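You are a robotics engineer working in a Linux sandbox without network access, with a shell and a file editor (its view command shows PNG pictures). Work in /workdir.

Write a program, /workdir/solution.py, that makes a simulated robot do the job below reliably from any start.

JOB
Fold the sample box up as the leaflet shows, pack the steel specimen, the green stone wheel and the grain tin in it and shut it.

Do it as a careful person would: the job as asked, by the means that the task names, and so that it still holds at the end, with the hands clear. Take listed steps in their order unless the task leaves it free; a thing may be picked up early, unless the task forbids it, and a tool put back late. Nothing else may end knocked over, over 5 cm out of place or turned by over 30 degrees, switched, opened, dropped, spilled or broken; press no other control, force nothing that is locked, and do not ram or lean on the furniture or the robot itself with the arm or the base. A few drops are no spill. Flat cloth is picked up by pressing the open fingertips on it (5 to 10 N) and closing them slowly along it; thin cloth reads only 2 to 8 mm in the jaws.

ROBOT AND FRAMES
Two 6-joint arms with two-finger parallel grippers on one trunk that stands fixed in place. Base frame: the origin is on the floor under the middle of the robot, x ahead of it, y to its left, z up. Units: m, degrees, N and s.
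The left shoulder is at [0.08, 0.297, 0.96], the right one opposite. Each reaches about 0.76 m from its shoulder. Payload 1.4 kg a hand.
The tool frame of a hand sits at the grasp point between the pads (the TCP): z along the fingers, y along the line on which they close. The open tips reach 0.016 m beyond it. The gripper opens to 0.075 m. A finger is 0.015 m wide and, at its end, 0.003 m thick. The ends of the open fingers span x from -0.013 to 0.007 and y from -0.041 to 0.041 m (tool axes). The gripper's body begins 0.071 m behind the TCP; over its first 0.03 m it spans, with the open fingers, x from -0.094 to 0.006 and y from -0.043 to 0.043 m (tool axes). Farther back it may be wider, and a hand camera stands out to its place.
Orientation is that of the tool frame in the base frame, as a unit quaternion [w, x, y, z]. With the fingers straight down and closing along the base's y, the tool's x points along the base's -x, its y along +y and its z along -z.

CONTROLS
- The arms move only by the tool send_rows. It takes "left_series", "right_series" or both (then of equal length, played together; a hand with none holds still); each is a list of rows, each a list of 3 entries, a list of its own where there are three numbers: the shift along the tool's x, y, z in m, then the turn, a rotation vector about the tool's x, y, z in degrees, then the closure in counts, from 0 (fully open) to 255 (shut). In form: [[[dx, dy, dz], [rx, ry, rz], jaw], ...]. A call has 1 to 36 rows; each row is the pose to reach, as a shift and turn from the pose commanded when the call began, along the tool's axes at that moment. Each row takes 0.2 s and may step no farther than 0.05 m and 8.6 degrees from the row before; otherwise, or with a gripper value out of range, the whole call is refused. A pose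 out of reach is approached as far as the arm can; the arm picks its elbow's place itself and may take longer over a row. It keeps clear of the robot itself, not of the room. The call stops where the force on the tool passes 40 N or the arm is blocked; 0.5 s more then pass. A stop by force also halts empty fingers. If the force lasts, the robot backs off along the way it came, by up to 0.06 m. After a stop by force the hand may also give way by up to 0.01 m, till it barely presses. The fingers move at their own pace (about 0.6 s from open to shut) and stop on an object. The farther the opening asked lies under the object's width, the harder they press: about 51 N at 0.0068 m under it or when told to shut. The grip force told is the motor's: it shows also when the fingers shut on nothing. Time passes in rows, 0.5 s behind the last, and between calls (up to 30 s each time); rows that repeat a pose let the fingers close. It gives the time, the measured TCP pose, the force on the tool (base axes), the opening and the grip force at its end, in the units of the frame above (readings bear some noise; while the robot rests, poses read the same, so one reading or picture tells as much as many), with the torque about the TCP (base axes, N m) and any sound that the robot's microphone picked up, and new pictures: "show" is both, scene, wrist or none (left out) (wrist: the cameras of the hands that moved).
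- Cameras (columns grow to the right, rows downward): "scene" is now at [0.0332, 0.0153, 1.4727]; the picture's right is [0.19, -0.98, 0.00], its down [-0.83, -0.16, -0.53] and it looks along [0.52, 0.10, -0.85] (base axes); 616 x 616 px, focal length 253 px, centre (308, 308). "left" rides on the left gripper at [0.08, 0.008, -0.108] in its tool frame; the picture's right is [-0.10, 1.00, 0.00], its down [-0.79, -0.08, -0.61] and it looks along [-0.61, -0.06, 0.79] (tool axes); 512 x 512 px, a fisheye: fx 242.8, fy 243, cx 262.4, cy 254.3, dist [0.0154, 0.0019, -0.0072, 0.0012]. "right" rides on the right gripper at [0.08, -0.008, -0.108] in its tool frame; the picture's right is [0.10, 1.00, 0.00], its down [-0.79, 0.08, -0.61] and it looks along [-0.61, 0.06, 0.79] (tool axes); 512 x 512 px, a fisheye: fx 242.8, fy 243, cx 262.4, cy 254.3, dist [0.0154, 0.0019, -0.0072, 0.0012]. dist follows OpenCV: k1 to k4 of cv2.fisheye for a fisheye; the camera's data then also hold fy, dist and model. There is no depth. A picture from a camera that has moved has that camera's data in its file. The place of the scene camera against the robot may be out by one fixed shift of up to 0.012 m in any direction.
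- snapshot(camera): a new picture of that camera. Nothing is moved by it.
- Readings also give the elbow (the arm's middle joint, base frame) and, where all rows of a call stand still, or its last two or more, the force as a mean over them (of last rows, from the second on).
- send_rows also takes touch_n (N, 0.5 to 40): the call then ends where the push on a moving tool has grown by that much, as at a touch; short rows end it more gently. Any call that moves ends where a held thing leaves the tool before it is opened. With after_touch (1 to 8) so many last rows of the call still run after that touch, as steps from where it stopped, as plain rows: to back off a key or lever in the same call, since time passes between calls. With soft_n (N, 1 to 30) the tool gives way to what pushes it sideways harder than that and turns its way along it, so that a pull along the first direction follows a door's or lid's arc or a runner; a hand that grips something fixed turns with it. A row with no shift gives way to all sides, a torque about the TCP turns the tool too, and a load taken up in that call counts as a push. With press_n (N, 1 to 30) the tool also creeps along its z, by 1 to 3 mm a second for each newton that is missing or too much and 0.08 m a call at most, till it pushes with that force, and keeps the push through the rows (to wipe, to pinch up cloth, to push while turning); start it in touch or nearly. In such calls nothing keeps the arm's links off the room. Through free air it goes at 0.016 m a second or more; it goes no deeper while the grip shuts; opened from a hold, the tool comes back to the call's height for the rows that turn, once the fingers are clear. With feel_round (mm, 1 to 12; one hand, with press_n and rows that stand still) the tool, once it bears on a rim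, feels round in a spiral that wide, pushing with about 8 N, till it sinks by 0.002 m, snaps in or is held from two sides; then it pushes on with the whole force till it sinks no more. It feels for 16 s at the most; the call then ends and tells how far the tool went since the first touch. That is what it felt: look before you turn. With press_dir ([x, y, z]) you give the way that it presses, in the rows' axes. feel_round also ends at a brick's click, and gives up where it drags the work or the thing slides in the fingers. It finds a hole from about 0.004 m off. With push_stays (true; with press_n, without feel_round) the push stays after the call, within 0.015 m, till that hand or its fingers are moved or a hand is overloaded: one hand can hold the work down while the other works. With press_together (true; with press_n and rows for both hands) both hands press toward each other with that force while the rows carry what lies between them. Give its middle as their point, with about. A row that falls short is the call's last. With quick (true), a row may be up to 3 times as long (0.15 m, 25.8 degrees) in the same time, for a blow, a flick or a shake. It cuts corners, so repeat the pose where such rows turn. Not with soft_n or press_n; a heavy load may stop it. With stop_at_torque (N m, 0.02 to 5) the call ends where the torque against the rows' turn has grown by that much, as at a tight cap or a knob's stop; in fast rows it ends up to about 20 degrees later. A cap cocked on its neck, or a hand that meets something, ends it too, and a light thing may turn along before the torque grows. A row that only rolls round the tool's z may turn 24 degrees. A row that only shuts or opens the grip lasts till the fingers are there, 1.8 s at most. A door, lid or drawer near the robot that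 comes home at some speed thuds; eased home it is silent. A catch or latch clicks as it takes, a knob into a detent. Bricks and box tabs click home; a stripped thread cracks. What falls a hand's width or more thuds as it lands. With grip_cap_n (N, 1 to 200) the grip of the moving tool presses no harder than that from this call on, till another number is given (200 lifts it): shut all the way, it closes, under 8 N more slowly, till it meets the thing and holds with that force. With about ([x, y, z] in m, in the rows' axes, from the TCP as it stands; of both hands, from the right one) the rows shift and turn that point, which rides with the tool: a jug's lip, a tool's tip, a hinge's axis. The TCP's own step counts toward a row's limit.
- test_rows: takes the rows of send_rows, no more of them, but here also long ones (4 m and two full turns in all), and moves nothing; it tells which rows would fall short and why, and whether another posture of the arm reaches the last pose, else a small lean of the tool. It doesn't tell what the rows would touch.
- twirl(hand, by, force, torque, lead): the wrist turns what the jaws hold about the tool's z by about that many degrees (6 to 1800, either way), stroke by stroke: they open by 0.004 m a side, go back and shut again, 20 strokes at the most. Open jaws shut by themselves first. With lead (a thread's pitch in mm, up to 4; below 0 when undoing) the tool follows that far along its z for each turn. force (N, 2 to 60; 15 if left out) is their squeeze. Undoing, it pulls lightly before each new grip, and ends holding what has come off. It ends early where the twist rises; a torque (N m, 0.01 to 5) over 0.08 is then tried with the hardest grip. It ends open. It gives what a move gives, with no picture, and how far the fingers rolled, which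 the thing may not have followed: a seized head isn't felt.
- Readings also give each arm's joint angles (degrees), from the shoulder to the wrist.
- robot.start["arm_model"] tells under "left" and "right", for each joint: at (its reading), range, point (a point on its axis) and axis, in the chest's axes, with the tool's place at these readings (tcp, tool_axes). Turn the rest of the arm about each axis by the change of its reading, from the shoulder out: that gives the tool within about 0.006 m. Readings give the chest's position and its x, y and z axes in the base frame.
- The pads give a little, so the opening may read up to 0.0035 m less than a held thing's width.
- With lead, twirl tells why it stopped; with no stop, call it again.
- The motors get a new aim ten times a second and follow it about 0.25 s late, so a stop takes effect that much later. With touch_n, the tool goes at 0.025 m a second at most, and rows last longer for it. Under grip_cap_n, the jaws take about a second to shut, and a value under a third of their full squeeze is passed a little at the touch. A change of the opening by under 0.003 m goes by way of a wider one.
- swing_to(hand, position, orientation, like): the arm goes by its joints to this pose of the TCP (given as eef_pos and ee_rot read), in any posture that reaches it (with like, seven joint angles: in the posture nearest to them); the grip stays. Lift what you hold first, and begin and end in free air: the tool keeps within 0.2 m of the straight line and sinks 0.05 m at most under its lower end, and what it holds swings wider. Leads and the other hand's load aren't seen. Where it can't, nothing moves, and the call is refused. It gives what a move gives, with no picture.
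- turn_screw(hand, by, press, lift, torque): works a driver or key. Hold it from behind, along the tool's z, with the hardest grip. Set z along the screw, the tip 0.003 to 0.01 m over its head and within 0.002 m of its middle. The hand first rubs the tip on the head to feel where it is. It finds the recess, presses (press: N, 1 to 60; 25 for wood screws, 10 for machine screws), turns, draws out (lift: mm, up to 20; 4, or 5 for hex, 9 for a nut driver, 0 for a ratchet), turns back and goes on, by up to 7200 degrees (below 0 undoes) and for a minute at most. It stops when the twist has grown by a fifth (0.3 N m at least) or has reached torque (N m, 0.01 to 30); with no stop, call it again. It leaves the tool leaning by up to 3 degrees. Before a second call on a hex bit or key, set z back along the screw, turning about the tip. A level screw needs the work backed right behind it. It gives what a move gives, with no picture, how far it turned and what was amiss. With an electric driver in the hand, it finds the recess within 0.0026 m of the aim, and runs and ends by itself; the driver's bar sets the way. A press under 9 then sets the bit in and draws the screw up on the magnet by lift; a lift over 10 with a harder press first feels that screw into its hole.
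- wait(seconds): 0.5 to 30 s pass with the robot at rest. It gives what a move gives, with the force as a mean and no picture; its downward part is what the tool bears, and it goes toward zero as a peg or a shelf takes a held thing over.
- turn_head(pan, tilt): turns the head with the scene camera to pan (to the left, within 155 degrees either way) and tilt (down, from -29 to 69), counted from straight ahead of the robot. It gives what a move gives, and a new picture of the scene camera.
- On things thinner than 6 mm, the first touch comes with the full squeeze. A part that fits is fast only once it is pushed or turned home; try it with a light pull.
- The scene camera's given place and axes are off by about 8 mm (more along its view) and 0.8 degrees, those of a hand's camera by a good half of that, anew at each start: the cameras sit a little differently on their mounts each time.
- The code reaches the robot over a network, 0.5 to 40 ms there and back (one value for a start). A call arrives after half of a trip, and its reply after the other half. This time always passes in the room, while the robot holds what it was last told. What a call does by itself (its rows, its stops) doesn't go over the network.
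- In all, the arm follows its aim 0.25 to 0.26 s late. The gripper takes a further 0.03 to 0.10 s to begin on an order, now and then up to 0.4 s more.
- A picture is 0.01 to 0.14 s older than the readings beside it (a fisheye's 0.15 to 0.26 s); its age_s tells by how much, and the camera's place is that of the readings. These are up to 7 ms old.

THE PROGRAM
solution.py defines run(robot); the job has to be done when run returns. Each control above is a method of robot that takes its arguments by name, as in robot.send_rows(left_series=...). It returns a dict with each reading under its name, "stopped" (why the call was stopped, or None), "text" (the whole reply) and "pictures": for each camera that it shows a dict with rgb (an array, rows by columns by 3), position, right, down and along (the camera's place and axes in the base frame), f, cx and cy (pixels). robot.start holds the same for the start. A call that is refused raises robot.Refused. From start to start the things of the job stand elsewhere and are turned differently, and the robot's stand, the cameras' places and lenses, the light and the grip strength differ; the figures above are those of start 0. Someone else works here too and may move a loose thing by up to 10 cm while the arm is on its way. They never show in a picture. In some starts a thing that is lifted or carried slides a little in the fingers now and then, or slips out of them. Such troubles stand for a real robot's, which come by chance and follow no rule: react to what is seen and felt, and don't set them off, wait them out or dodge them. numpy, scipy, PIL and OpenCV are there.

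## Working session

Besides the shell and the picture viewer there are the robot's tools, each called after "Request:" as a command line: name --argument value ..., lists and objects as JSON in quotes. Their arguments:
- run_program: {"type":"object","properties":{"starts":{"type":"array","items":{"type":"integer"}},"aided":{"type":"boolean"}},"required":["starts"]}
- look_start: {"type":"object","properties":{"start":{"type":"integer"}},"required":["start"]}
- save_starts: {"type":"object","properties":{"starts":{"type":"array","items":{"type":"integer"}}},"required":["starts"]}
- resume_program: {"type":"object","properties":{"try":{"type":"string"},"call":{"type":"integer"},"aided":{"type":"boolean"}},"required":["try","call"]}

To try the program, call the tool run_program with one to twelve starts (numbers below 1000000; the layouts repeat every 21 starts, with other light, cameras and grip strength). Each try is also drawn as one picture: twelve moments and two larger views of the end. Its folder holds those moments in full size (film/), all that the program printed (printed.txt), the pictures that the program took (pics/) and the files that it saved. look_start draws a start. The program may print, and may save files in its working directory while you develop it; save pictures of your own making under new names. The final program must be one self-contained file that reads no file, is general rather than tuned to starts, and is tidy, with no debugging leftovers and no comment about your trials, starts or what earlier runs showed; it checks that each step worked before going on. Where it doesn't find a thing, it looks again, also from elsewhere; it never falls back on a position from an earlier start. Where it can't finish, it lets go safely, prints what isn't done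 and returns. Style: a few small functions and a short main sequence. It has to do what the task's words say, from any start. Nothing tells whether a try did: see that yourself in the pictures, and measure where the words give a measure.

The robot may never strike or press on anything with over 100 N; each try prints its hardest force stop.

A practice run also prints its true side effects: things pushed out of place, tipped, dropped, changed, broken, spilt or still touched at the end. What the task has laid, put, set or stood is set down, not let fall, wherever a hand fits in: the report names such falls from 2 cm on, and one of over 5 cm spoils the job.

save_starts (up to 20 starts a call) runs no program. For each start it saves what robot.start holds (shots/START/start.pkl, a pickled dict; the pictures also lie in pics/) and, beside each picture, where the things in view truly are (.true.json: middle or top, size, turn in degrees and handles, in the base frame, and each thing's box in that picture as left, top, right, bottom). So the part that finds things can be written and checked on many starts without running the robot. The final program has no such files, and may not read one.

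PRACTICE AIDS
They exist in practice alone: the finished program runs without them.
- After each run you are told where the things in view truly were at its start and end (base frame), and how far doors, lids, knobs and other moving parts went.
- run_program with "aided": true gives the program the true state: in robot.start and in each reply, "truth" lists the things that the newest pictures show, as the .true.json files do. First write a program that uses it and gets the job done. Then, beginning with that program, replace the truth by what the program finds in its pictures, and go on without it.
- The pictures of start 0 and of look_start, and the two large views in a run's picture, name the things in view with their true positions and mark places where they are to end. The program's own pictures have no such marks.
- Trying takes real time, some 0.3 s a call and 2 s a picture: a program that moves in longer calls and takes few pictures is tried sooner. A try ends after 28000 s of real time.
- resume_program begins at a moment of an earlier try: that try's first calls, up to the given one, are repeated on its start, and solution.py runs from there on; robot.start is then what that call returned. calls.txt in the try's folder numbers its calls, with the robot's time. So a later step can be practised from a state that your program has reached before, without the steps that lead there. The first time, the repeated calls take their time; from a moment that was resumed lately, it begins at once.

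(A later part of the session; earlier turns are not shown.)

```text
truly, parts that move: sample box left lid wing turns from 90 (shut) to 0 (open) degrees: 0 at the start, 0 to 153.3 on the way, 88.3 at the end; sample box lid turns from 90 (shut) to 0 (open) degrees: -0 at the start, -5.7 to 94.1 on the way, 94.1 at the end; sample box lid flap turns from 90 (shut) to 0 (open) degrees: 0 at the start, 0 to 111.9 on the way, 85.6 at the end; sample box left back ear turns from 90 (shut) to 0 (open) degrees: 0 at the start, -38.8 to 150.9 on the way, 89.4 at the end; sample box back wall turns from 90 (shut) to 0 (open) degrees: -0 at the start, -6 to 90.5 on the way, 87.4 at the end; sample box right lid wing turns from 90 (shut) to 0 (open) degrees: 0 at the start, 0 to 155.2 on the way, 89.6 at the end; sample box left side turns from 90 (shut) to 0 (open) degrees: 0 at the start, 0 to 151 on the way, 89.7 at the end; sample box right back ear turns from 90 (shut) to 0 (open) degrees: 0 at the start, -38.7 to 151.3 on the way, 88.2 at the end

start 57: the program ran to its end; ended at 592 s after 322 calls; force stops 0; side effects: none; picture: runs/083_start57/film.png
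truly, at the start (base frame, m): sample box middle [0.311, -0.112, 0.741], turned 27.0 degrees; steel specimen middle [0.331, -0.358, 0.75], turned -171.0 degrees; sample box inside top [0.311, -0.111, 0.743], turned 27.0 degrees; green stone wheel middle [0.443, -0.287, 0.749], turned -59.0 degrees; grain tin middle [0.479, 0.284, 0.749], turned 106.0 degrees; sample box lid middle [0.226, 0.053, 0.741], turned to -0.0 degrees (shut 90.0, open 0.0); sample box back wall middle [0.268, -0.027, 0.741], turned to -0.0 degrees (shut 90.0, open 0.0); sample box right lid wing middle [0.31, 0.099, 0.741], turned to 0.0 degrees (shut 90.0, open 0.0); sample box right back ear middle [0.362, 0.02, 0.741], turned to 0.0 degrees (shut 90.0, open 0.0); sample box lid flap middle [0.187, 0.13, 0.741], turned to 0.0 degrees (shut 90.0, open 0.0); sample box left lid wing middle [0.14, 0.013, 0.741], turned to 0.0 degrees (shut 90.0, open 0.0); sample box left back ear middle [0.174, -0.076, 0.741], turned to 0.0 degrees (shut 90.0, open 0.0); sample box left front ear middle [0.262, -0.247, 0.741], turned to -0.0 degrees (shut 90.0, open 0.0); sample box right side middle [0.405, -0.064, 0.741], turned to -0.0 degrees (shut 90.0, open 0.0); sample box wall top middle [0.368, -0.222, 0.741], turned to -0.0 degrees (shut 90.0, open 0.0); sample box front wall middle [0.355, -0.198, 0.741], turned to -0.0 degrees (shut 90.0, open 0.0)
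truly, at the end (base frame, m): sample box middle [0.333, -0.092, 0.741], turned -7.0 degrees; steel specimen middle [0.33, -0.054, 0.753], turned -179.0 degrees; sample box inside top [0.333, -0.09, 0.743], turned -7.0 degrees; green stone wheel middle [0.298, -0.1, 0.752], turned -57.0 degrees; grain tin middle [0.357, -0.104, 0.752], turned 155.0 degrees; sample box wall top middle [0.324, -0.16, 0.79], turned to 86.9 degrees (shut 90.0, open 0.0); sample box front wall middle [0.323, -0.163, 0.766], turned to 89.4 degrees (shut 90.0, open 0.0); sample box inner wall middle [0.324, -0.156, 0.766], turned to 92.2 degrees (shut 90.0, open 0.0); sample box left front ear middle [0.272, -0.153, 0.766], turned to 89.6 degrees (shut 90.0, open 0.0); sample box lid flap middle [0.325, -0.151, 0.766], turned to 85.3 degrees (shut 90.0, open 0.0); sample box lid middle [0.334, -0.085, 0.787], turned to 94.4 degrees (shut 90.0, open 0.0); sample box left side middle [0.252, -0.081, 0.766], turned to 89.9 degrees (shut 90.0, open 0.0); sample box left lid wing middle [0.257, -0.077, 0.769], turned to 88.9 degrees (shut 90.0, open 0.0); sample box right side middle [0.414, -0.102, 0.766], turned to 90.0 degrees (shut 90.0, open 0.0); sample box right lid wing middle [0.41, -0.097, 0.769], turned to 88.8 degrees (shut 90.0, open 0.0); sample box left back ear middle [0.287, -0.017, 0.766], turned to 89.4 degrees (shut 90.0, open 0.0)
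truly, parts that move: sample box lid turns from 90 (shut) to 0 (open) degrees: -0 at the start, -6.5 to 94.4 on the way, 94.4 at the end; sample box back wall turns from 90 (shut) to 0 (open) degrees: -0 at the start, -4.4 to 90.5 on the way, 90.5 at the end; sample box right lid wing turns from 90 (shut) to 0 (open) degrees: 0 at the start, 0 to 155.2 on the way, 88.8 at the end; sample box right back ear turns from 90 (shut) to 0 (open) degrees: 0 at the start, -47.8 to 152 on the way, 88.6 at the end; sample box lid flap turns from 90 (shut) to 0 (open) degrees: 0 at the start, 0 to 110 on the way, 85.3 at the end; sample box left lid wing turns from 90 (shut) to 0 (open) degrees: 0 at the start, 0 to 153.6 on the way, 88.9 at the end; sample box left back ear turns from 90 (shut) to 0 (open) degrees: 0 at the start, -40.8 to 151 on the way, 89.4 at the end; sample box left front ear turns from 90 (shut) to 0 (open) degrees: -0 at the start, -40.3 to 141.7 on the way, 89.6 at the end

start 58: the program ran to its end; ended at 578 s after 309 calls; force stops 0; side effects: none; picture: runs/083_start58/film.png
truly, at the start (base frame, m): sample box middle [0.47, 0.091, 0.741], turned 176.0 degrees; steel specimen middle [0.321, -0.18, 0.75], turned 7.0 degrees; sample box inside top [0.47, 0.09, 0.743], turned 176.0 degrees; green stone wheel middle [0.616, -0.236, 0.749], turned -136.0 degrees; grain tin middle [0.358, 0.422, 0.749], turned 2.0 degrees; sample box right side middle [0.365, 0.099, 0.741], turned to -0.0 degrees (shut 90.0, open 0.0); sample box right front ear middle [0.372, 0.196, 0.741], turned to -0.0 degrees (shut 90.0, open 0.0); sample box right back ear middle [0.358, 0.004, 0.741], turned to 0.0 degrees (shut 90.0, open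 0.0); sample box right lid wing middle [0.361, -0.09, 0.741], turned to 0.0 degrees (shut 90.0, open 0.0); sample box front wall middle [0.477, 0.187, 0.741], turned to -0.0 degrees (shut 90.0, open 0.0); sample box wall top middle [0.479, 0.214, 0.741], turned to -0.0 degrees (shut 90.0, open 0.0); sample box inner wall middle [0.481, 0.241, 0.741], turned to 0.0 degrees (shut 90.0, open 0.0); sample box back wall middle [0.463, -0.004, 0.741], turned to -0.0 degrees (shut 90.0, open 0.0); sample box lid middle [0.457, -0.094, 0.741], turned to 0.0 degrees (shut 90.0, open 0.0); sample box lid flap middle [0.45, -0.18, 0.741], turned to 0.0 degrees (shut 90.0, open 0.0); sample box left side middle [0.576, 0.084, 0.741], turned to -0.0 degrees (shut 90.0, open 0.0)
truly, at the end (base frame, m): sample box middle [0.41, 0.032, 0.741], turned 170.0 degrees; steel specimen middle [0.394, -0.012, 0.753], turned 170.0 degrees; sample box inside top [0.409, 0.03, 0.743], turned 170.0 degrees; green stone wheel middle [0.372, 0.043, 0.752], turned -144.0 degrees; grain tin middle [0.442, 0.043, 0.752], turned -164.0 degrees; sample box wall top middle [0.421, 0.099, 0.79], turned to 83.6 degrees (shut 90.0, open 0.0); sample box front wall middle [0.422, 0.102, 0.766], turned to 89.4 degrees (shut 90.0, open 0.0); sample box inner wall middle [0.421, 0.095, 0.767], turned to 95.4 degrees (shut 90.0, open 0.0); sample box lid middle [0.395, -0.054, 0.844], turned to 51.6 degrees (shut 90.0, open 0.0); sample box right side middle [0.329, 0.045, 0.766], turned to 89.9 degrees (shut 90.0, open 0.0); sample box lid flap middle [0.4, -0.026, 0.923], turned to 29.3 degrees (shut 90.0, open 0.0); sample box right lid wing middle [0.322, -0.022, 0.843], turned to 87.8 degrees (shut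 90.0, open 0.0); sample box left lid wing middle [0.474, -0.048, 0.843], turned to 90.5 degrees (shut 90.0, open 0.0); sample box back wall middle [0.395, -0.054, 0.76], turned to 51.5 degrees (shut 90.0, open 0.0); sample box right back ear middle [0.344, -0.027, 0.766], turned to 88.1 degrees (shut 90.0, open 0.0); sample box left side middle [0.49, 0.018, 0.766], turned to 89.9 degrees (shut 90.0, open 0.0)
truly, parts that move: sample box right side turns from 90 (shut) to 0 (open) degrees: -0 at the start, -0 to 151.5 on the way, 89.9 at the end; sample box right front ear turns from 90 (shut) to 0 (open) degrees: -0 at the start, -40.2 to 141.8 on the way, 89.6 at the end; sample box right back ear turns from 90 (shut) to 0 (open) degrees: 0 at the start, -40.7 to 151.3 on the way, 88.1 at the end; sample box right lid wing turns from 90 (shut) to 0 (open) degrees: 0 at the start, 0 to 152.8 on the way, 87.8 at the end; sample box front wall turns from 90 (shut) to 0 (open) degrees: -0 at the start, -0.2 to 91.7 on the way, 89.4 at the end; sample box wall top turns from 90 (shut) to 0 (open) degrees: -0 at the start, -0 to 97.3 on the way, 83.6 at the end; sample box inner wall turns from 90 (shut) to 0 (open) degrees: 0 at the start, 0 to 108.3 on the way, 95.4 at the end; sample box back wall turns from 90 (shut) to 0 (open) degrees: -0 at the start, -5.9 to 90.5 on the way, 51.5 at the end

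start 59: the program ran to its end; ended at 589 s after 318 calls; force stops 0; side effects: none; picture: runs/083_start59/film.png
truly, at the start (base frame, m): sample box middle [0.436, -0.053, 0.741], turned -178.0 degrees; steel specimen middle [0.344, -0.347, 0.75], turned -58.0 degrees; sample box inside top [0.436, -0.054, 0.743], turned -178.0 degrees; green stone wheel middle [0.662, -0.234, 0.749], turned 145.0 degrees; grain tin middle [0.41, 0.339, 0.749], turned -21.0 degrees; sample box right front ear middle [0.327, 0.041, 0.741], turned to -0.0 degrees (shut 90.0, open 0.0); sample box wall top middle [0.431, 0.07, 0.741], turned to -0.0 degrees (shut 90.0, open 0.0); sample box inner wall middle [0.43, 0.097, 0.741], turned to 0.0 degrees (shut 90.0, open 0.0); sample box front wall middle [0.432, 0.043, 0.741], turned to -0.0 degrees (shut 90.0, open 0.0); sample box right side middle [0.33, -0.057, 0.741], turned to -0.0 degrees (shut 90.0, open 0.0); sample box right back ear middle [0.334, -0.152, 0.741], turned to 0.0 degrees (shut 90.0, open 0.0); sample box right lid wing middle [0.348, -0.245, 0.741], turned to 0.0 degrees (shut 90.0, open 0.0); sample box left front ear middle [0.538, 0.049, 0.741], turned to -0.0 degrees (shut 90.0, open 0.0); sample box back wall middle [0.439, -0.148, 0.741], turned to -0.0 degrees (shut 90.0, open 0.0); sample box lid middle [0.443, -0.239, 0.741], turned to 0.0 degrees (shut 90.0, open 0.0); sample box left side middle [0.541, -0.049, 0.741], turned to -0.0 degrees (shut 90.0, open 0.0)
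truly, at the end (base frame, m): sample box middle [0.405, 0.053, 0.741], turned -177.0 degrees; sample box wall top middle [0.402, 0.122, 0.79], turned to 87.0 degrees (shut 90.0, open 0.0); sample box front wall middle [0.402, 0.125, 0.766], turned to 89.4 degrees (shut 90.0, open 0.0); sample box inner wall middle [0.402, 0.118, 0.766], turned to 92.1 degrees (shut 90.0, open 0.0); sample box lid flap middle [0.402, 0.113, 0.767], turned to 85.9 degrees (shut 90.0, open 0.0); sample box right side middle [0.323, 0.049, 0.766], turned to 89.7 degrees (shut 90.0, open 0.0); sample box right lid wing middle [0.328, 0.045, 0.77], turned to 88.6 degrees (shut 90.0, open 0.0); sample box lid middle [0.405, 0.046, 0.788], turned to 93.8 degrees (shut 90.0, open 0.0); sample box right back ear middle [0.353, -0.018, 0.766], turned to 89.4 degrees (shut 90.0, open 0.0); sample box back wall middle [0.408, -0.02, 0.766], turned to 87.4 degrees (shut 90.0, open 0.0); sample box left side middle [0.486, 0.057, 0.766], turned to 89.9 degrees (shut 90.0, open 0.0)
truly, parts that move: sample box right front ear turns from 90 (shut) to 0 (open) degrees: -0 at the start, -34 to 141.9 on the way, 89.6 at the end; sample box wall top turns from 90 (shut) to 0 (open) degrees: -0 at the start, -0 to 96.9 on the way, 87 at the end; sample box inner wall turns from 90 (shut) to 0 (open) degrees: 0 at the start, 0 to 107.1 on the way, 92.1 at the end; sample box front wall turns from 90 (shut) to 0 (open) degrees: -0 at the start, -1 to 92 on the way, 89.4 at the end; sample box right side turns from 90 (shut) to 0 (open) degrees: -0 at the start, -0 to 150 on the way, 89.7 at the end; sample box right back ear turns from 90 (shut) to 0 (open) degrees: 0 at the start, -34.5 to 151.3 on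 the way, 89.4 at the end; sample box right lid wing turns from 90 (shut) to 0 (open) degrees: 0 at the start, 0 to 153.3 on the way, 88.6 at the end; sample box left front ear turns from 90 (shut) to 0 (open) degrees: -0 at the start, -49.5 to 142.1 on the way, 89.6 at the end

start 60: the program ran to its end; ended at 584 s after 319 calls; force stops 0; side effects: none; picture: runs/083_start60/film.png
truly, at the start (base frame, m): sample box middle [0.359, 0.009, 0.741], turned 5.0 degrees; steel specimen middle [0.538, -0.221, 0.75], turned 108.0 degrees; sample box inside top [0.359, 0.011, 0.743], turned 5.0 degrees; green stone wheel middle [0.395, -0.275, 0.749], turned 56.0 degrees; grain tin middle [0.439, 0.456, 0.749], turned 141.0 degrees; sample box back wall middle [0.352, 0.105, 0.741], turned to -0.0 degrees (shut 90.0, open 0.0); sample box wall top middle [0.37, -0.113, 0.741], turned to -0.0 degrees (shut 90.0, open 0.0); sample box front wall middle [0.367, -0.086, 0.741], turned to -0.0 degrees (shut 90.0, open 0.0); sample box left front ear middle [0.262, -0.096, 0.741], turned to -0.0 degrees (shut 90.0, open 0.0); sample box inner wall middle [0.372, -0.14, 0.741], turned to 0.0 degrees (shut 90.0, open 0.0); sample box left back ear middle [0.246, 0.096, 0.741], turned to 0.0 degrees (shut 90.0, open 0.0); sample box lid middle [0.344, 0.195, 0.741], turned to 0.0 degrees (shut 90.0, open 0.0); sample box left lid wing middle [0.249, 0.19, 0.741], turned to 0.0 degrees (shut 90.0, open 0.0); sample box left side middle [0.254, 0.001, 0.741], turned to -0.0 degrees (shut 90.0, open 0.0); sample box right back ear middle [0.457, 0.113, 0.741], turned to 0.0 degrees (shut 90.0, open 0.0); sample box right lid wing middle [0.439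, 0.206, 0.741], turned to 0.0 degrees (shut 90.0, open 0.0)
truly, at the end (base frame, m): sample box middle [0.362, -0.07, 0.741], turned -7.0 degrees; steel specimen middle [0.361, -0.035, 0.753], turned 174.0 degrees; sample box inside top [0.362, -0.068, 0.743], turned -7.0 degrees; green stone wheel middle [0.328, -0.079, 0.752], turned 127.0 degrees; grain tin middle [0.39, -0.085, 0.752], turned 115.0 degrees; sample box wall top middle [0.354, -0.138, 0.79], turned to 83.9 degrees (shut 90.0, open 0.0); sample box front wall middle [0.354, -0.141, 0.766], turned to 89.4 degrees (shut 90.0, open 0.0); sample box inner wall middle [0.355, -0.134, 0.767], turned to 95.2 degrees (shut 90.0, open 0.0); sample box left front ear middle [0.302, -0.132, 0.766], turned to 89.6 degrees (shut 90.0, open 0.0); sample box lid flap middle [0.355, -0.129, 0.764], turned to 84.7 degrees (shut 90.0, open 0.0); sample box lid middle [0.363, -0.063, 0.787], turned to 94.9 degrees (shut 90.0, open 0.0); sample box left side middle [0.281, -0.06, 0.766], turned to 89.7 degrees (shut 90.0, open 0.0); sample box left lid wing middle [0.286, -0.056, 0.768], turned to 88.4 degrees (shut 90.0, open 0.0); sample box right side middle [0.443, -0.079, 0.766], turned to 89.8 degrees (shut 90.0, open 0.0); sample box right lid wing middle [0.44, -0.074, 0.768], turned to 88.8 degrees (shut 90.0, open 0.0); sample box left back ear middle [0.316, 0.005, 0.766], turned to 89.4 degrees (shut 90.0, open 0.0)
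truly, parts that move: sample box back wall turns from 90 (shut) to 0 (open) degrees: -0 at the start, -5.9 to 90.5 on the way, 89.8 at the end; sample box wall top turns from 90 (shut) to 0 (open) degrees: -0 at the start, -0 to 97.2 on the way, 83.9 at the end; sample box front wall turns from 90 (shut) to 0 (open) degrees: -0 at the start, -1.1 to 92 on the way, 89.4 at the end; sample box left front ear turns from 90 (shut) to 0 (open) degrees: -0 at the start, -37.2 to 141.7 on the way, 89.6 at the end; sample box inner wall turns from 90 (shut) to 0 (open) degrees: 0 at the start, 0 to 108.9 on the way, 95.2 at the end; sample box left back ear turns from 90 (shut) to 0 (open) degrees: 0 at the start, -37.7 to 151.7 on the way, 89.4 at the end; sample box lid turns from 90 (shut) to 0 (open) degrees: 0 at the start, -5.8 to 94.9 on the way, 94.9 at the end; sample box left lid wing turns from 90 (shut) to 0 (open) degrees: 0 at the start, 0 to 152.8 on the way, 88.4 at the end

start 61: the program ran to its end; ended at 593 s after 317 calls; force stops 0; side effects: none; picture: runs/083_start61/film.png
truly, at the start (base frame, m): sample box middle [0.397, 0.157, 0.741], turned 176.0 degrees; steel specimen middle [0.309, -0.304, 0.75], turned -79.0 degrees; sample box inside top [0.397, 0.155, 0.743], turned 176.0 degrees; green stone wheel middle [0.467, -0.285, 0.749], turned -127.0 degrees; grain tin middle [0.334, 0.506, 0.749], turned 31.0 degrees; sample box right front ear middle [0.298, 0.261, 0.741], turned to -0.0 degrees (shut 90.0, open 0.0); sample box right side middle [0.292, 0.164, 0.741], turned to -0.0 degrees (shut 90.0, open 0.0); sample box front wall middle [0.403, 0.252, 0.741], turned to -0.0 degrees (shut 90.0, open 0.0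); sample box wall top middle [0.405, 0.28, 0.741], turned to -0.0 degrees (shut 90.0, open 0.0); sample box inner wall middle [0.407, 0.307, 0.741], turned to 0.0 degrees (shut 90.0, open 0.0); sample box right back ear middle [0.286, 0.069, 0.741], turned to 0.0 degrees (shut 90.0, open 0.0); sample box back wall middle [0.391, 0.061, 0.741], turned to -0.0 degrees (shut 90.0, open 0.0); sample box left front ear middle [0.509, 0.247, 0.741], turned to -0.0 degrees (shut 90.0, open 0.0); sample box left side middle [0.503, 0.15, 0.741], turned to -0.0 degrees (shut 90.0, open 0.0); sample box left back ear middle [0.497, 0.055, 0.741], turned to 0.0 degrees (shut 90.0, open 0.0); sample box right lid wing middle [0.29, -0.026, 0.741], turned to 0.0 degrees (shut 90.0, open 0.0)
truly, at the end (base frame, m): sample box wall top middle [0.384, 0.125, 0.79], turned to 86.5 degrees (shut 90.0, open 0.0); sample box front wall middle [0.384, 0.128, 0.766], turned to 89.4 degrees (shut 90.0, open 0.0); sample box inner wall middle [0.384, 0.121, 0.766], turned to 92.6 degrees (shut 90.0, open 0.0); sample box lid flap middle [0.384, 0.117, 0.766], turned to 85.3 degrees (shut 90.0, open 0.0); sample box right side middle [0.303, 0.056, 0.766], turned to 89.7 degrees (shut 90.0, open 0.0); sample box right lid wing middle [0.307, 0.051, 0.769], turned to 88.3 degrees (shut 90.0, open 0.0); sample box lid middle [0.385, 0.049, 0.787], turned to 94.3 degrees (shut 90.0, open 0.0); sample box right back ear middle [0.33, -0.012, 0.766], turned to 89.4 degrees (shut 90.0, open 0.0); sample box back wall middle [0.385, -0.016, 0.766], turned to 87.5 degrees (shut 90.0, open 0.0); sample box left side middle [0.466, 0.057, 0.766], turned to 89.9 degrees (shut 90.0, open 0.0)
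truly, parts that move: sample box right front ear turns from 90 (shut) to 0 (open) degrees: -0 at the start, -34.9 to 141.7 on the way, 89.6 at the end; sample box right side turns from 90 (shut) to 0 (open) degrees: -0 at the start, -0 to 150.2 on the way, 89.7 at the end; sample box front wall turns from 90 (shut) to 0 (open) degrees: -0 at the start, -0.6 to 91.8 on the way, 89.4 at the end; sample box wall top turns from 90 (shut) to 0 (open) degrees: -0 at the start, -0 to 97.6 on the way, 86.5 at the end; sample box inner wall turns from 90 (shut) to 0 (open) degrees: 0 at the start, 0 to 108.4 on the way, 92.6 at the end; sample box right back ear turns from 90 (shut) to 0 (open) degrees: 0 at the start, -35.5 to 150.9 on the way, 89.4 at the end; sample box back wall turns from 90 (shut) to 0 (open) degrees: -0 at the start, -6.8 to 90.5 on the way, 87.5 at the end; sample box left front ear turns from 90 (shut) to 0 (open) degrees: -0 at the start, -44.4 to 141.7 on the way, 89.6 at the end

start 63: the program ran to its end; ended at 568 s after 309 calls; force stops 0; side effects: none; picture: runs/083_start63/film.png
truly, at the start (base frame, m): sample box middle [0.495, 0.217, 0.741], turned 147.0 degrees; steel specimen middle [0.62, -0.164, 0.75], turned -50.0 degrees; sample box inside top [0.494, 0.215, 0.743], turned 147.0 degrees; green stone wheel middle [0.452, -0.206, 0.749], turned -73.0 degrees; grain tin middle [0.541, 0.446, 0.749], turned 117.0 degrees; sample box right side middle [0.406, 0.274, 0.741], turned to 0.0 degrees (shut 90.0, open 0.0); sample box lid flap middle [0.349, -0.013, 0.741], turned to 0.0 degrees (shut 90.0, open 0.0); sample box right back ear middle [0.355, 0.193, 0.741], turned to 0.0 degrees (shut 90.0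, open 0.0); sample box right front ear middle [0.458, 0.356, 0.741], turned to -0.0 degrees (shut 90.0, open 0.0); sample box right lid wing middle [0.313, 0.109, 0.741], turned to 0.0 degrees (shut 90.0, open 0.0); sample box lid middle [0.395, 0.06, 0.741], turned to -0.0 degrees (shut 90.0, open 0.0); sample box back wall middle [0.443, 0.136, 0.741], turned to -0.0 degrees (shut 90.0, open 0.0); sample box front wall middle [0.546, 0.298, 0.741], turned to -0.0 degrees (shut 90.0, open 0.0); sample box left lid wing middle [0.473, 0.006, 0.741], turned to 0.0 degrees (shut 90.0, open 0.0); sample box wall top middle [0.561, 0.321, 0.741], turned to -0.0 degrees (shut 90.0, open 0.0); sample box inner wall middle [0.576, 0.343, 0.741], turned to 0.0 degrees (shut 90.0, open 0.0)
truly, at the end (base frame, m): sample box wall top middle [0.397, 0.116, 0.79], turned to 84.1 degrees (shut 90.0, open 0.0); sample box front wall middle [0.397, 0.119, 0.766], turned to 89.4 degrees (shut 90.0, open 0.0); sample box inner wall middle [0.397, 0.112, 0.767], turned to 95.0 degrees (shut 90.0, open 0.0); sample box lid flap middle [0.397, 0.107, 0.766], turned to 85.5 degrees (shut 90.0, open 0.0); sample box right side middle [0.316, 0.046, 0.766], turned to 89.7 degrees (shut 90.0, open 0.0); sample box right lid wing middle [0.321, 0.041, 0.769], turned to 88.0 degrees (shut 90.0, open 0.0); sample box lid middle [0.398, 0.04, 0.788], turned to 94.2 degrees (shut 90.0, open 0.0); sample box right back ear middle [0.345, -0.022, 0.766], turned to 89.4 degrees (shut 90.0, open 0.0); sample box back wall middle [0.4, -0.025, 0.766], turned to 87.4 degrees (shut 90.0, open 0.0); sample box left side middle [0.48, 0.049, 0.766], turned to 89.8 degrees (shut 90.0, open 0.0)
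truly, parts that move: sample box right side turns from 90 (shut) to 0 (open) degrees: 0 at the start, 0 to 150.2 on the way, 89.7 at the end; sample box lid flap turns from 90 (shut) to 0 (open) degrees: 0 at the start, 0 to 112.3 on the way, 85.5 at the end; sample box right back ear turns from 90 (shut) to 0 (open) degrees: 0 at the start, -35.7 to 151.4 on the way, 89.4 at the end; sample box right front ear turns from 90 (shut) to 0 (open) degrees: -0 at the start, -35.1 to 142.2 on the way, 89.6 at the end; sample box right lid wing turns from 90 (shut) to 0 (open) degrees: 0 at the start, 0 to 153.1 on the way, 88 at the end; sample box lid turns from 90 (shut) to 0 (open) degrees: -0 at the start, -5.5 to 94.2 on the way, 94.2 at the end; sample box back wall turns from 90 (shut) to 0 (open) degrees: -0 at the start, -4.8 to 90.5 on the way, 87.4 at the end; sample box front wall turns from 90 (shut) to 0 (open) degrees: -0 at the start, -5 to 92.1 on the way, 89.4 at the end

start 69: the program ran to its end; ended at 631 s after 349 calls; force stops 1, the hardest at 40 N; side effects: none; picture: runs/083_start69/film.png
truly, at the start (base frame, m): sample box middle [0.297, 0.083, 0.741], turned 23.0 degrees; steel specimen middle [0.54, -0.217, 0.75], turned -163.0 degrees; sample box inside top [0.297, 0.084, 0.743], turned 23.0 degrees; green stone wheel middle [0.253, -0.175, 0.749], turned 154.0 degrees; grain tin middle [0.255, 0.413, 0.749], turned -164.0 degrees; sample box right back ear middle [0.358, 0.211, 0.741], turned to 0.0 degrees (shut 90.0, open 0.0); sample box back wall middle [0.26, 0.171, 0.741], turned to -0.0 degrees (shut 90.0, open 0.0); sample box right side middle [0.395, 0.123, 0.741], turned to -0.0 degrees (shut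 90.0, open 0.0); sample box left front ear middle [0.238, -0.048, 0.741], turned to -0.0 degrees (shut 90.0, open 0.0); sample box right lid wing middle [0.312, 0.294, 0.741], turned to 0.0 degrees (shut 90.0, open 0.0); sample box wall top middle [0.345, -0.031, 0.741], turned to -0.0 degrees (shut 90.0, open 0.0); sample box front wall middle [0.335, -0.006, 0.741], turned to -0.0 degrees (shut 90.0, open 0.0); sample box inner wall middle [0.356, -0.056, 0.741], turned to 0.0 degrees (shut 90.0, open 0.0); sample box lid middle [0.225, 0.254, 0.741], turned to 0.0 degrees (shut 90.0, open 0.0); sample box left side middle [0.2, 0.042, 0.741], turned to -0.0 degrees (shut 90.0, open 0.0); sample box right front ear middle [0.432, 0.033, 0.741], turned to -0.0 degrees (shut 90.0, open 0.0)
truly, at the end (base frame, m): sample box middle [0.356, -0.051, 0.741], turned 0.0 degrees; steel specimen middle [0.351, -0.017, 0.753], turned -179.0 degrees; sample box inside top [0.356, -0.049, 0.743], turned 0.0 degrees; green stone wheel middle [0.32, -0.065, 0.752], turned 175.0 degrees; grain tin middle [0.382, -0.061, 0.752], turned 119.0 degrees; sample box wall top middle [0.356, -0.119, 0.79], turned to 84.0 degrees (shut 90.0, open 0.0); sample box left front ear middle [0.304, -0.119, 0.766], turned to 89.6 degrees (shut 90.0, open 0.0); sample box front wall middle [0.356, -0.122, 0.766], turned to 89.4 degrees (shut 90.0, open 0.0); sample box inner wall middle [0.356, -0.115, 0.767], turned to 95.1 degrees (shut 90.0, open 0.0); sample box lid flap middle [0.356, -0.111, 0.765], turned to 84.9 degrees (shut 90.0, open 0.0); sample box left side middle [0.274, -0.051, 0.766], turned to 89.7 degrees (shut 90.0, open 0.0); sample box lid middle [0.356, -0.043, 0.787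], turned to 94.7 degrees (shut 90.0, open 0.0); sample box left lid wing middle [0.278, -0.046, 0.769], turned to 87.8 degrees (shut 90.0, open 0.0); box leaflet middle [0.618, 0.154, 0.873], turned -94.0 degrees; sample box back wall middle [0.356, 0.022, 0.766], turned to 87.5 degrees (shut 90.0, open 0.0); sample box right side middle [0.438, -0.05, 0.766], turned to 89.7 degrees (shut 90.0, open 0.0)
truly, parts that move: sample box right back ear turns from 90 (shut) to 0 (open) degrees: 0 at the start, -42.4 to 151.1 on the way, 88.1 at the end; sample box back wall turns from 90 (shut) to 0 (open) degrees: -0 at the start, -8.7 to 90.5 on the way, 87.5 at the end; sample box right side turns from 90 (shut) to 0 (open) degrees: -0 at the start, -0 to 152 on the way, 89.7 at the end; sample box left front ear turns from 90 (shut) to 0 (open) degrees: -0 at the start, -31.7 to 141.6 on the way, 89.6 at the end; sample box right lid wing turns from 90 (shut) to 0 (open) degrees: 0 at the start, 0 to 156.7 on the way, 90.8 at the end; sample box wall top turns from 90 (shut) to 0 (open) degrees: -0 at the start, -0 to 97.2 on the way, 84 at the end; sample box front wall turns from 90 (shut) to 0 (open) degrees: -0 at the start, -1.6 to 92 on the way, 89.4 at the end; sample box inner wall turns from 90 (shut) to 0 (open) degrees: 0 at the start, 0 to 108.8 on the way, 95.1 at the end

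start 72: the program ran to its end; ended at 586 s after 316 calls; force stops 0; side effects: none; picture: runs/083_start72/film.png
truly, at the start (base frame, m): sample box middle [0.512, 0.226, 0.741], turned 142.0 degrees; steel specimen middle [0.598, -0.127, 0.75], turned 11.0 degrees; sample box inside top [0.511, 0.225, 0.743], turned 142.0 degrees; green stone wheel middle [0.457, -0.194, 0.749], turned 179.0 degrees; grain tin middle [0.432, 0.492, 0.749], turned 151.0 degrees; sample box right back ear middle [0.37, 0.216, 0.741], turned to 0.0 degrees (shut 90.0, open 0.0); sample box lid flap middle [0.345, 0.011, 0.741], turned to 0.0 degrees (shut 90.0, open 0.0); sample box right lid wing middle [0.321, 0.135, 0.741], turned to 0.0 degrees (shut 90.0, open 0.0); sample box right side middle [0.429, 0.291, 0.741], turned to 0.0 degrees (shut 90.0, open 0.0); sample box back wall middle [0.453, 0.151, 0.741], turned to -0.0 degrees (shut 90.0, open 0.0); sample box lid middle [0.397, 0.079, 0.741], turned to 0.0 degrees (shut 90.0, open 0.0); sample box left lid wing middle [0.471, 0.018, 0.741], turned to 0.0 degrees (shut 90.0, open 0.0); sample box right front ear middle [0.489, 0.368, 0.741], turned to -0.0 degrees (shut 90.0, open 0.0); sample box front wall middle [0.571, 0.302, 0.741], turned to -0.0 degrees (shut 90.0, open 0.0); sample box left back ear middle [0.537, 0.086, 0.741], turned to 0.0 degrees (shut 90.0, open 0.0); sample box wall top middle [0.588, 0.323, 0.741], turned to -0.0 degrees (shut 90.0, open 0.0)
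truly, at the end (base frame, m): sample box middle [0.402, 0.051, 0.741], turned 180.0 degrees; sample box wall top middle [0.403, 0.12, 0.79], turned to 82.5 degrees (shut 90.0, open 0.0); sample box front wall middle [0.403, 0.123, 0.766], turned to 89.4 degrees (shut 90.0, open 0.0); sample box inner wall middle [0.403, 0.116, 0.767], turned to 96.6 degrees (shut 90.0, open 0.0); sample box lid flap middle [0.403, 0.111, 0.766], turned to 85.7 degrees (shut 90.0, open 0.0); sample box right side middle [0.321, 0.052, 0.766], turned to 89.8 degrees (shut 90.0, open 0.0); sample box right lid wing middle [0.325, 0.047, 0.77], turned to 89.1 degrees (shut 90.0, open 0.0); sample box lid middle [0.402, 0.044, 0.788], turned to 94.0 degrees (shut 90.0, open 0.0); sample box left side middle [0.484, 0.051, 0.766], turned to 90.0 degrees (shut 90.0, open 0.0); sample box right back ear middle [0.347, -0.017, 0.766], turned to 89.4 degrees (shut 90.0, open 0.0); sample box back wall middle [0.402, -0.022, 0.766], turned to 87.4 degrees (shut 90.0, open 0.0)
truly, parts that move: sample box right back ear turns from 90 (shut) to 0 (open) degrees: 0 at the start, -39.2 to 151.1 on the way, 89.4 at the end; sample box lid flap turns from 90 (shut) to 0 (open) degrees: 0 at the start, 0 to 112.3 on the way, 85.7 at the end; sample box right lid wing turns from 90 (shut) to 0 (open) degrees: 0 at the start, 0 to 153.8 on the way, 89.1 at the end; sample box right side turns from 90 (shut) to 0 (open) degrees: 0 at the start, 0 to 151.1 on the way, 89.8 at the end; sample box back wall turns from 90 (shut) to 0 (open) degrees: -0 at the start, -5.3 to 90.5 on the way, 87.4 at the end; sample box lid turns from 90 (shut) to 0 (open) degrees: 0 at the start, -4.6 to 94 on the way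, 94 at the end; sample box left lid wing turns from 90 (shut) to 0 (open) degrees: 0 at the start, 0 to 155.9 on the way, 90.3 at the end; sample box right front ear turns from 90 (shut) to 0 (open) degrees: -0 at the start, -38.7 to 142.3 on the way, 89.6 at the end
```

```bash
cd /workdir; cmp solution.py /tmp/final_v2.py && echo same; cat runs/083_start58/printed.txt; tail -32 runs/083_start58/calls.txt; ls runs/083_start58/pics | grep png | tail -12; n=$(grep -n "def shut" solution.py | head -1 | cut -d: -f1); sed -n "$((n-75)),1592p" solution.py
```

```text
same
278 511.4 s send_rows
279 513.4 s send_rows
280 514.7 s send_rows
281 521.2 s send_rows
282 521.2 s snapshot
283 522.7 s send_rows
284 524.2 s send_rows
285 526.5 s send_rows
286 531.5 s send_rows
287 531.5 s snapshot
288 533.7 s send_rows
289 537.0 s send_rows
290 538.3 s send_rows
291 540.6 s send_rows
292 541.8 s send_rows
293 542.9 s send_rows
294 544.8 s send_rows
295 545.7 s send_rows
296 545.7 s snapshot
297 548.5 s send_rows
298 550.0 s send_rows
299 551.0 s send_rows
300 552.9 s send_rows
301 557.4 s wait
302 560.5 s send_rows
303 565.2 s send_rows
304 567.8 s send_rows
305 572.3 s wait
306 572.3 s snapshot
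307 573.6 s send_rows
308 574.7 s send_rows
309 577.6 s send_rows
269_right.png
280_left.png
283_right.png
291_right.png
297_right.png
305_right.png
312_left.png
314_left.png
322_left.png
328_left.png
337_left.png
348_left.png
        """Each step: angles of the three front creases, the fingertip's place on the inner wall (mm),
        the hand's lean, its opening (mm), and its forces forward and down."""
        for angles, reach, lean, opening, push, down in steps:
            opening /= 1000
            T = self.rolling(angles, reach / 1000, lean, opening)
            command = self.press(FRONT, T, (0, push, -down), (0, opening / 2, TIP))
            self.rig.go(FRONT, command, jaw=opening, step=0.012, turn=5, rest=1)

    def roll_over(self):
        """Rolls the inner wall over the ears. It is pushed near its root, so that the wall's top folds and not
        its own crease. That push turns the ears into its way; easing the push under load draws them back."""
        rig = self.rig
        rig.go(FRONT, self.box @ shift(z=0.02) @ self.rolling((32, 1, 14), 0.035, 76, 0.025) @ shift(z=-0.05), rest=1)
        self.loosen(0.002, 1)
        self.look(FRONT, {"front wall": 5, "wall top": 2, "inner wall": 6})
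        rest = self.folds["front wall"], 1, self.folds["inner wall"]
        rig.go(FRONT, self.box @ self.rolling(rest, 0.028, 76, 0.02) @ shift(z=-0.04), jaw=0.02)
        self.roll((rest, 20, 76, 20, 0, 0), ((52, 3, 14), 15, 76, 30, 2, -0.8), ((72, 4, 15), 12, 74, 36, 3, 0),
                  ((90, 6, 16), 12, 68, 42, 4, 1), ((90, 20, 20), 12, 60, 44, 5, 4),
                  ((90, 38, 24), 12, 53, 44, 4.8, 7), ((90, 58, 26), 12, 45, 43, 3.5, 10))
        for i, push in enumerate((3, 2, 1, 0, -1, -2, -3, -1, 1, 3, 5, 3, 1, -1, -3)):
            self.roll(((90, 82, 24), 12, 40, 42, push, 12 + i / 2))
            if place(inv(self.box) @ rig.pose(FRONT), (0, 0.021, TIP))[2] < 0.045:
                break
        else:
            raise Trouble("the top of the front wall does not fold")
        self.roll(((90, 92, 23), 12, 36, 42, max(push - 0.5, -1), 13))
        rig.wait(1.5)
        self.roll(((90, 95, 37), 26, 24, 35, 0, 9), ((90, 95, 50), 35, 10, 31, 0, 10), ((90, 95, 60), 44, 0, 30, 0, 10))

    def on_wall(self, opening, down=0, lean=0):
        """Command for fingers that reach down to the foot of the front wall on both its sides."""
        return self.press(FRONT, finger(0, WALL + max(opening - 0.008, 0) / 2, 0.008, lean), -down * Z)

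    def take_wall(self):
        """Pinches the double front wall, which is the box's handle from now on."""
        rig = self.rig
        self.handle, self.weight = finger(0, WALL, 0.022), 6
        rig.go(FRONT, self.box @ self.handle, rest=1)
        rig.go(FRONT, self.box @ self.handle, jaw=0, rest=3)
        if not 0.006 < rig.width(FRONT) < 0.011:
            raise Trouble("the front wall is not in the fingers")
        self.handle = shift(z=place(inv(self.box) @ rig.pose(FRONT), (0, 0, TIP))[2] - 0.022) @ self.handle
        self.follow()

    def seat(self):
        """Squeezes the inner wall home at its foot. Rocking that pinch inward works the tabs into their slots."""
        rig = self.rig
        rig.go(FRONT, self.on_wall(0.03, 8), self.on_wall(0.03, 2), rest=1)
        for opening in (0.02, 0.015):
            rig.go(FRONT, self.on_wall(opening), jaw=opening, rest=2)
        for _ in range(8):
            self.latched = rig.clicks >= 2
            rig.go(FRONT, self.on_wall(0.01, 0, 6), rest=1)
            rig.go(FRONT, rig.aim(FRONT), jaw=0, rest=4)
            rig.go(FRONT, self.on_wall(0.01, 9, -3), rest=2, turn=3)
            rig.go(FRONT, self.on_wall(0.01, 5, -1), jaw=0.016, rest=2)
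            if self.latched:
                break
        else:
            raise Trouble("the tabs do not click home")
        self.folds.update(TRAY)
        rig.go(FRONT, self.on_wall(0), jaw=0.025)
        self.take_wall()
        rig.go(BACK, self.hold, shift(z=0.1) @ self.hold)

    def on_lid(self, back, lid, reach, lean):
        """The back hand's fingertips on the outside of the lid."""
        return finger(*place(panel("lid", {"back wall": back, "lid": lid}), (0, reach, -0.004)), lean, 270)

    def push_lid(self, back, lid, reach, lean, force, pull=0.0):
        """Command for that pose with a push on the lid, and a pull along it that keeps its crease straight."""
        axes = panel("lid", {"back wall": back, "lid": lid})[:3, :3]
        return self.press(BACK, self.on_lid(back, lid, reach, lean), axes @ (0, pull, force))

    def shutting_poses(self):
        return ([(STEADY, self.on_lid(*p)) for p in RISE[1:] + FALL[:2]] + [(T, self.on_lid(*FALL[-1])) for T in TUCK]
                + [(None, self.on_lid(*HOME))])

    def leave_wall(self):
        self.rig.go(FRONT, self.box @ self.handle, jaw=0.03, rest=2)
        self.rig.go(FRONT, self.box @ shift(z=0.07) @ self.handle, jaw=SPAN, rest=1)
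        self.handle = None

    def raise_back(self):
        """Creases the back wall upright, and leaves the tray at a place where it can be packed and shut."""
        rig, under = self.rig, finger(0, 0.2, 0.02, 68, 270)
        self.keep_hold()
        inside = [finger(x, y, z, 12, 0) for x, y in SLOTS.values() for z in (0.005, 0.005 + LIFT)]
        goal = self.station([(tipped(16) @ self.handle, shift(y=y) @ under) for y in (0, 0.07)]
                            + [(self.handle, self.on_lid(*p)) for p in RISE] + self.shutting_poses()
                            + [(T, None) for T in inside] + [(None, T) for T in inside])
        self.carry(goal, goal @ shift(0, 0.08, 0.07) @ under, goal @ tipped(16) @ self.handle)
        rig.go(BACK, self.box @ shift(y=0.08) @ under, self.box @ under, jaw=0)
        rig.move({FRONT: [self.holding(self.box)], BACK: [self.push_lid(*RISE[0], 1.5)]}, step=0.012, turn=4)
        self.follow()
        rig.go(BACK, *(self.push_lid(*p, 1.7, 0.7) for p in RISE[1:]), rest=1)
        rig.wait(3)
        rig.go(BACK, *(self.push_lid(*p, 0) for p in RISE[:0:-1]), self.box @ shift(y=0.1) @ self.on_lid(*RISE[1]))
        self.follow()
        self.folds.update({"back wall": 36, "lid": 1})
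        self.leave_wall()
        self.fly(BACK, PARKED[BACK])
        self.look(FRONT, {"back wall": 8, "lid": 8}, rivals=[{"back wall": 11, "lid": 41}])
        if self.folds["back wall"] < 24:
            raise Trouble("the back wall does not stay up")

    def on_flap(self, folds, force):
        """Command for the front hand's fingertips to push the flap toward the lid's hinge."""
        T = finger(*place(panel("flap", {**self.folds, **folds}), (0, 0.026, -0.003)), 68)
        return self.press(FRONT, T, force * np.array([0, 0.98, -0.2]))

    def shut(self):
        """The back hand brings the lid down, while the front hand steadies the tray and then tucks the flap in."""
        rig = self.rig
        self.fly(BACK, PARKED[BACK])
        self.hover(FRONT, OVERLOOK, {"back wall": 8, "lid": 8}, SPAN)
        goal = self.station(self.shutting_poses(), effort=16)
        if not np.allclose(goal, self.box, atol=0.012):
            self.keep_hold()
            self.carry(goal)
            self.leave_wall()
            self.hover(FRONT, OVERLOOK)
        behind = self.box @ shift(y=0.1) @ self.on_lid(*RISE[1])
        rig.travel({FRONT: self.box @ shift(z=0.03) @ STEADY}, {FRONT: 0})
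        self.fly(BACK, behind, 0)
        rig.move({FRONT: [self.box @ STEADY, self.press(FRONT, STEADY, -8 * Z)], BACK: [behind, behind]})
        rig.go(BACK, *(self.push_lid(*p, 1.5, 0.7) for p in RISE[1:]), rest=1)
        for p in FALL[:2]:
            rig.go(BACK, self.push_lid(*p, 1.7), rest=1)
        rig.go(FRONT, self.box @ shift(z=0.005) @ STEADY, self.box @ shift(y=-0.03, z=0.01) @ STEADY,
               self.box @ TUCK[0], step=0.02)
        rig.go(BACK, self.push_lid(*FALL[2], 1.5), rest=1)
        self.folds.update({"back wall": 88, "lid": 66, "far back ear": 90, "near back ear": 90})
        self.look(FRONT, {"back wall": 3, "lid": 6, "flap": 4})
        rest = self.folds["flap"]
        rig.go(FRONT, shift(z=0.003) @ self.on_flap({"flap": rest - 15}, 0),
               *(self.on_flap({"flap": a}, f) for a, f in ((rest, 0), (85, 2), (105, 4.3))), step=0.012, rest=1)
        rig.move({FRONT: [self.on_flap({"back wall": 88, "lid": 78, "flap": 103}, 4.3)],
                  BACK: [self.push_lid(88, 80, 0.105, 34, 2.5)]}, step=0.008, rest=1)
        rig.go(FRONT, self.box @ shift(y=-0.04, z=0.005) @ TUCK[2])
        rig.go(BACK, self.push_lid(*HOME, 8), step=0.012, rest=2)
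        rig.wait(4)
        rig.go(BACK, self.push_lid(*HOME, 0.1), self.box @ shift(z=0.09) @ self.on_lid(*HOME), step=0.012)
        self.check_shut()

    def check_shut(self):
        """Looks whether the lid has stayed down."""
        self.fly(BACK, PARKED[BACK])
        self.rig.go(FRONT, self.box @ shift(y=-0.02) @ OVERLOOK, jaw=SPAN)
        self.rig.wait(4)
        self.folds.update({"back wall": 88, "lid": 92, "flap": 86, "far wing": 89, "near wing": 89})
        self.loosen(0.004, 2)
        sprung = {"back wall": 52, "lid": 50, "flap": 62}
        if not self.look(FRONT, {"back wall": 5, "lid": 6}, moved=True, rivals=[sprung]):
            self.folds.update(sprung)
        if self.folds["back wall"] + self.folds["lid"] > 172:
            return
        raise Trouble("the lid does not stay down")

    # ------------------------------------------------------------ when a step goes wrong

    def release(self, hand):
        """Takes the strain off a hand that is low down, opens it a little and draws it back and up."""
        rig, here = self.rig, self.rig.pose(hand)
        if here[2, 3] < TABLE + 0.13:
            back = here @ shift(z=-0.05)
            rig.go(hand, here, jaw=min(rig.width(hand) + 0.025, SPAN) if rig.width(hand) > 0.001 else None, rest=1)
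            rig.go(hand, back, shift(z=max(TABLE + 0.13 - back[2, 3], 0)) @ back)

    def put_down(self):
        """Puts down what the hands have lifted, and takes the back hand off the box."""
        if self.load and self.rig.width(self.load[0]) > 0.012:
            hand, tool = self.load
            self.fly(hand, shift(z=LIFT) @ tool)
            self.set_down(hand, tool)
        self.release(BACK)
        if self.holds():
            self.follow()
            self.rig.go(FRONT, self.holding(self.box))

    def let_go(self):
        """Leaves everything lying on the table, and parks the hands."""
        self.put_down()
        self.release(FRONT)
        self.handle = None
        for hand in OTHER if self.room else ():
            self.fly(hand, PARKED[hand])

    def persist(self, step, *args):
        """Does a step, and tries it again from a fresh look if it goes wrong."""
        for attempt in range(5):
            try:
                if attempt:
                    self.put_down()
                if attempt and self.room and (attempt > 1 or not self.holds()):
                    self.let_go()
                    self.find_again()
                return step(*args)
            except Trouble:
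                if attempt == 4:
                    raise


# ---------------------------------------------------------------- the job
```

View /workdir/runs/083_start58/film.png

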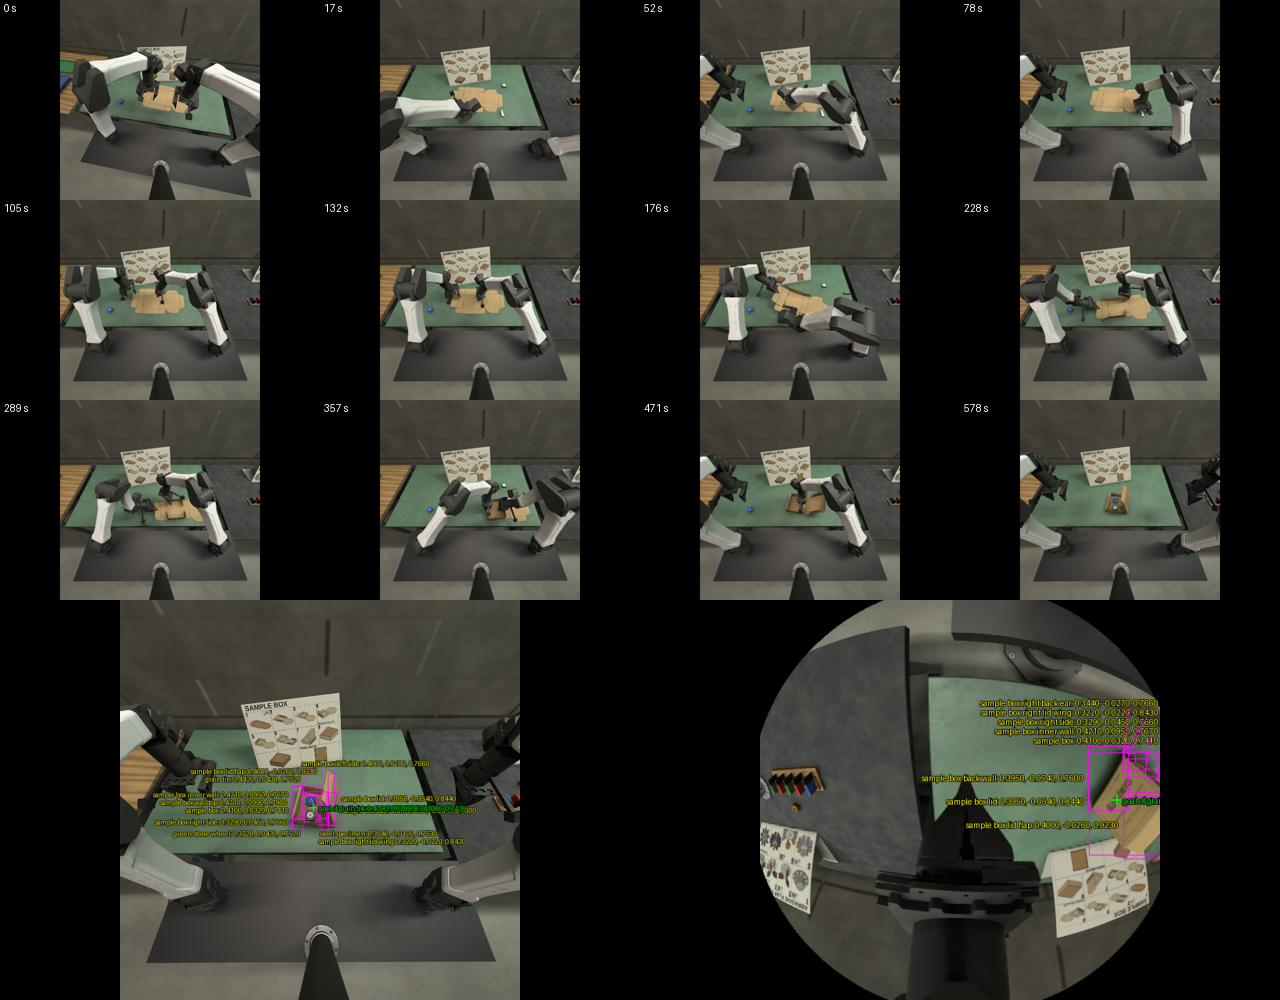

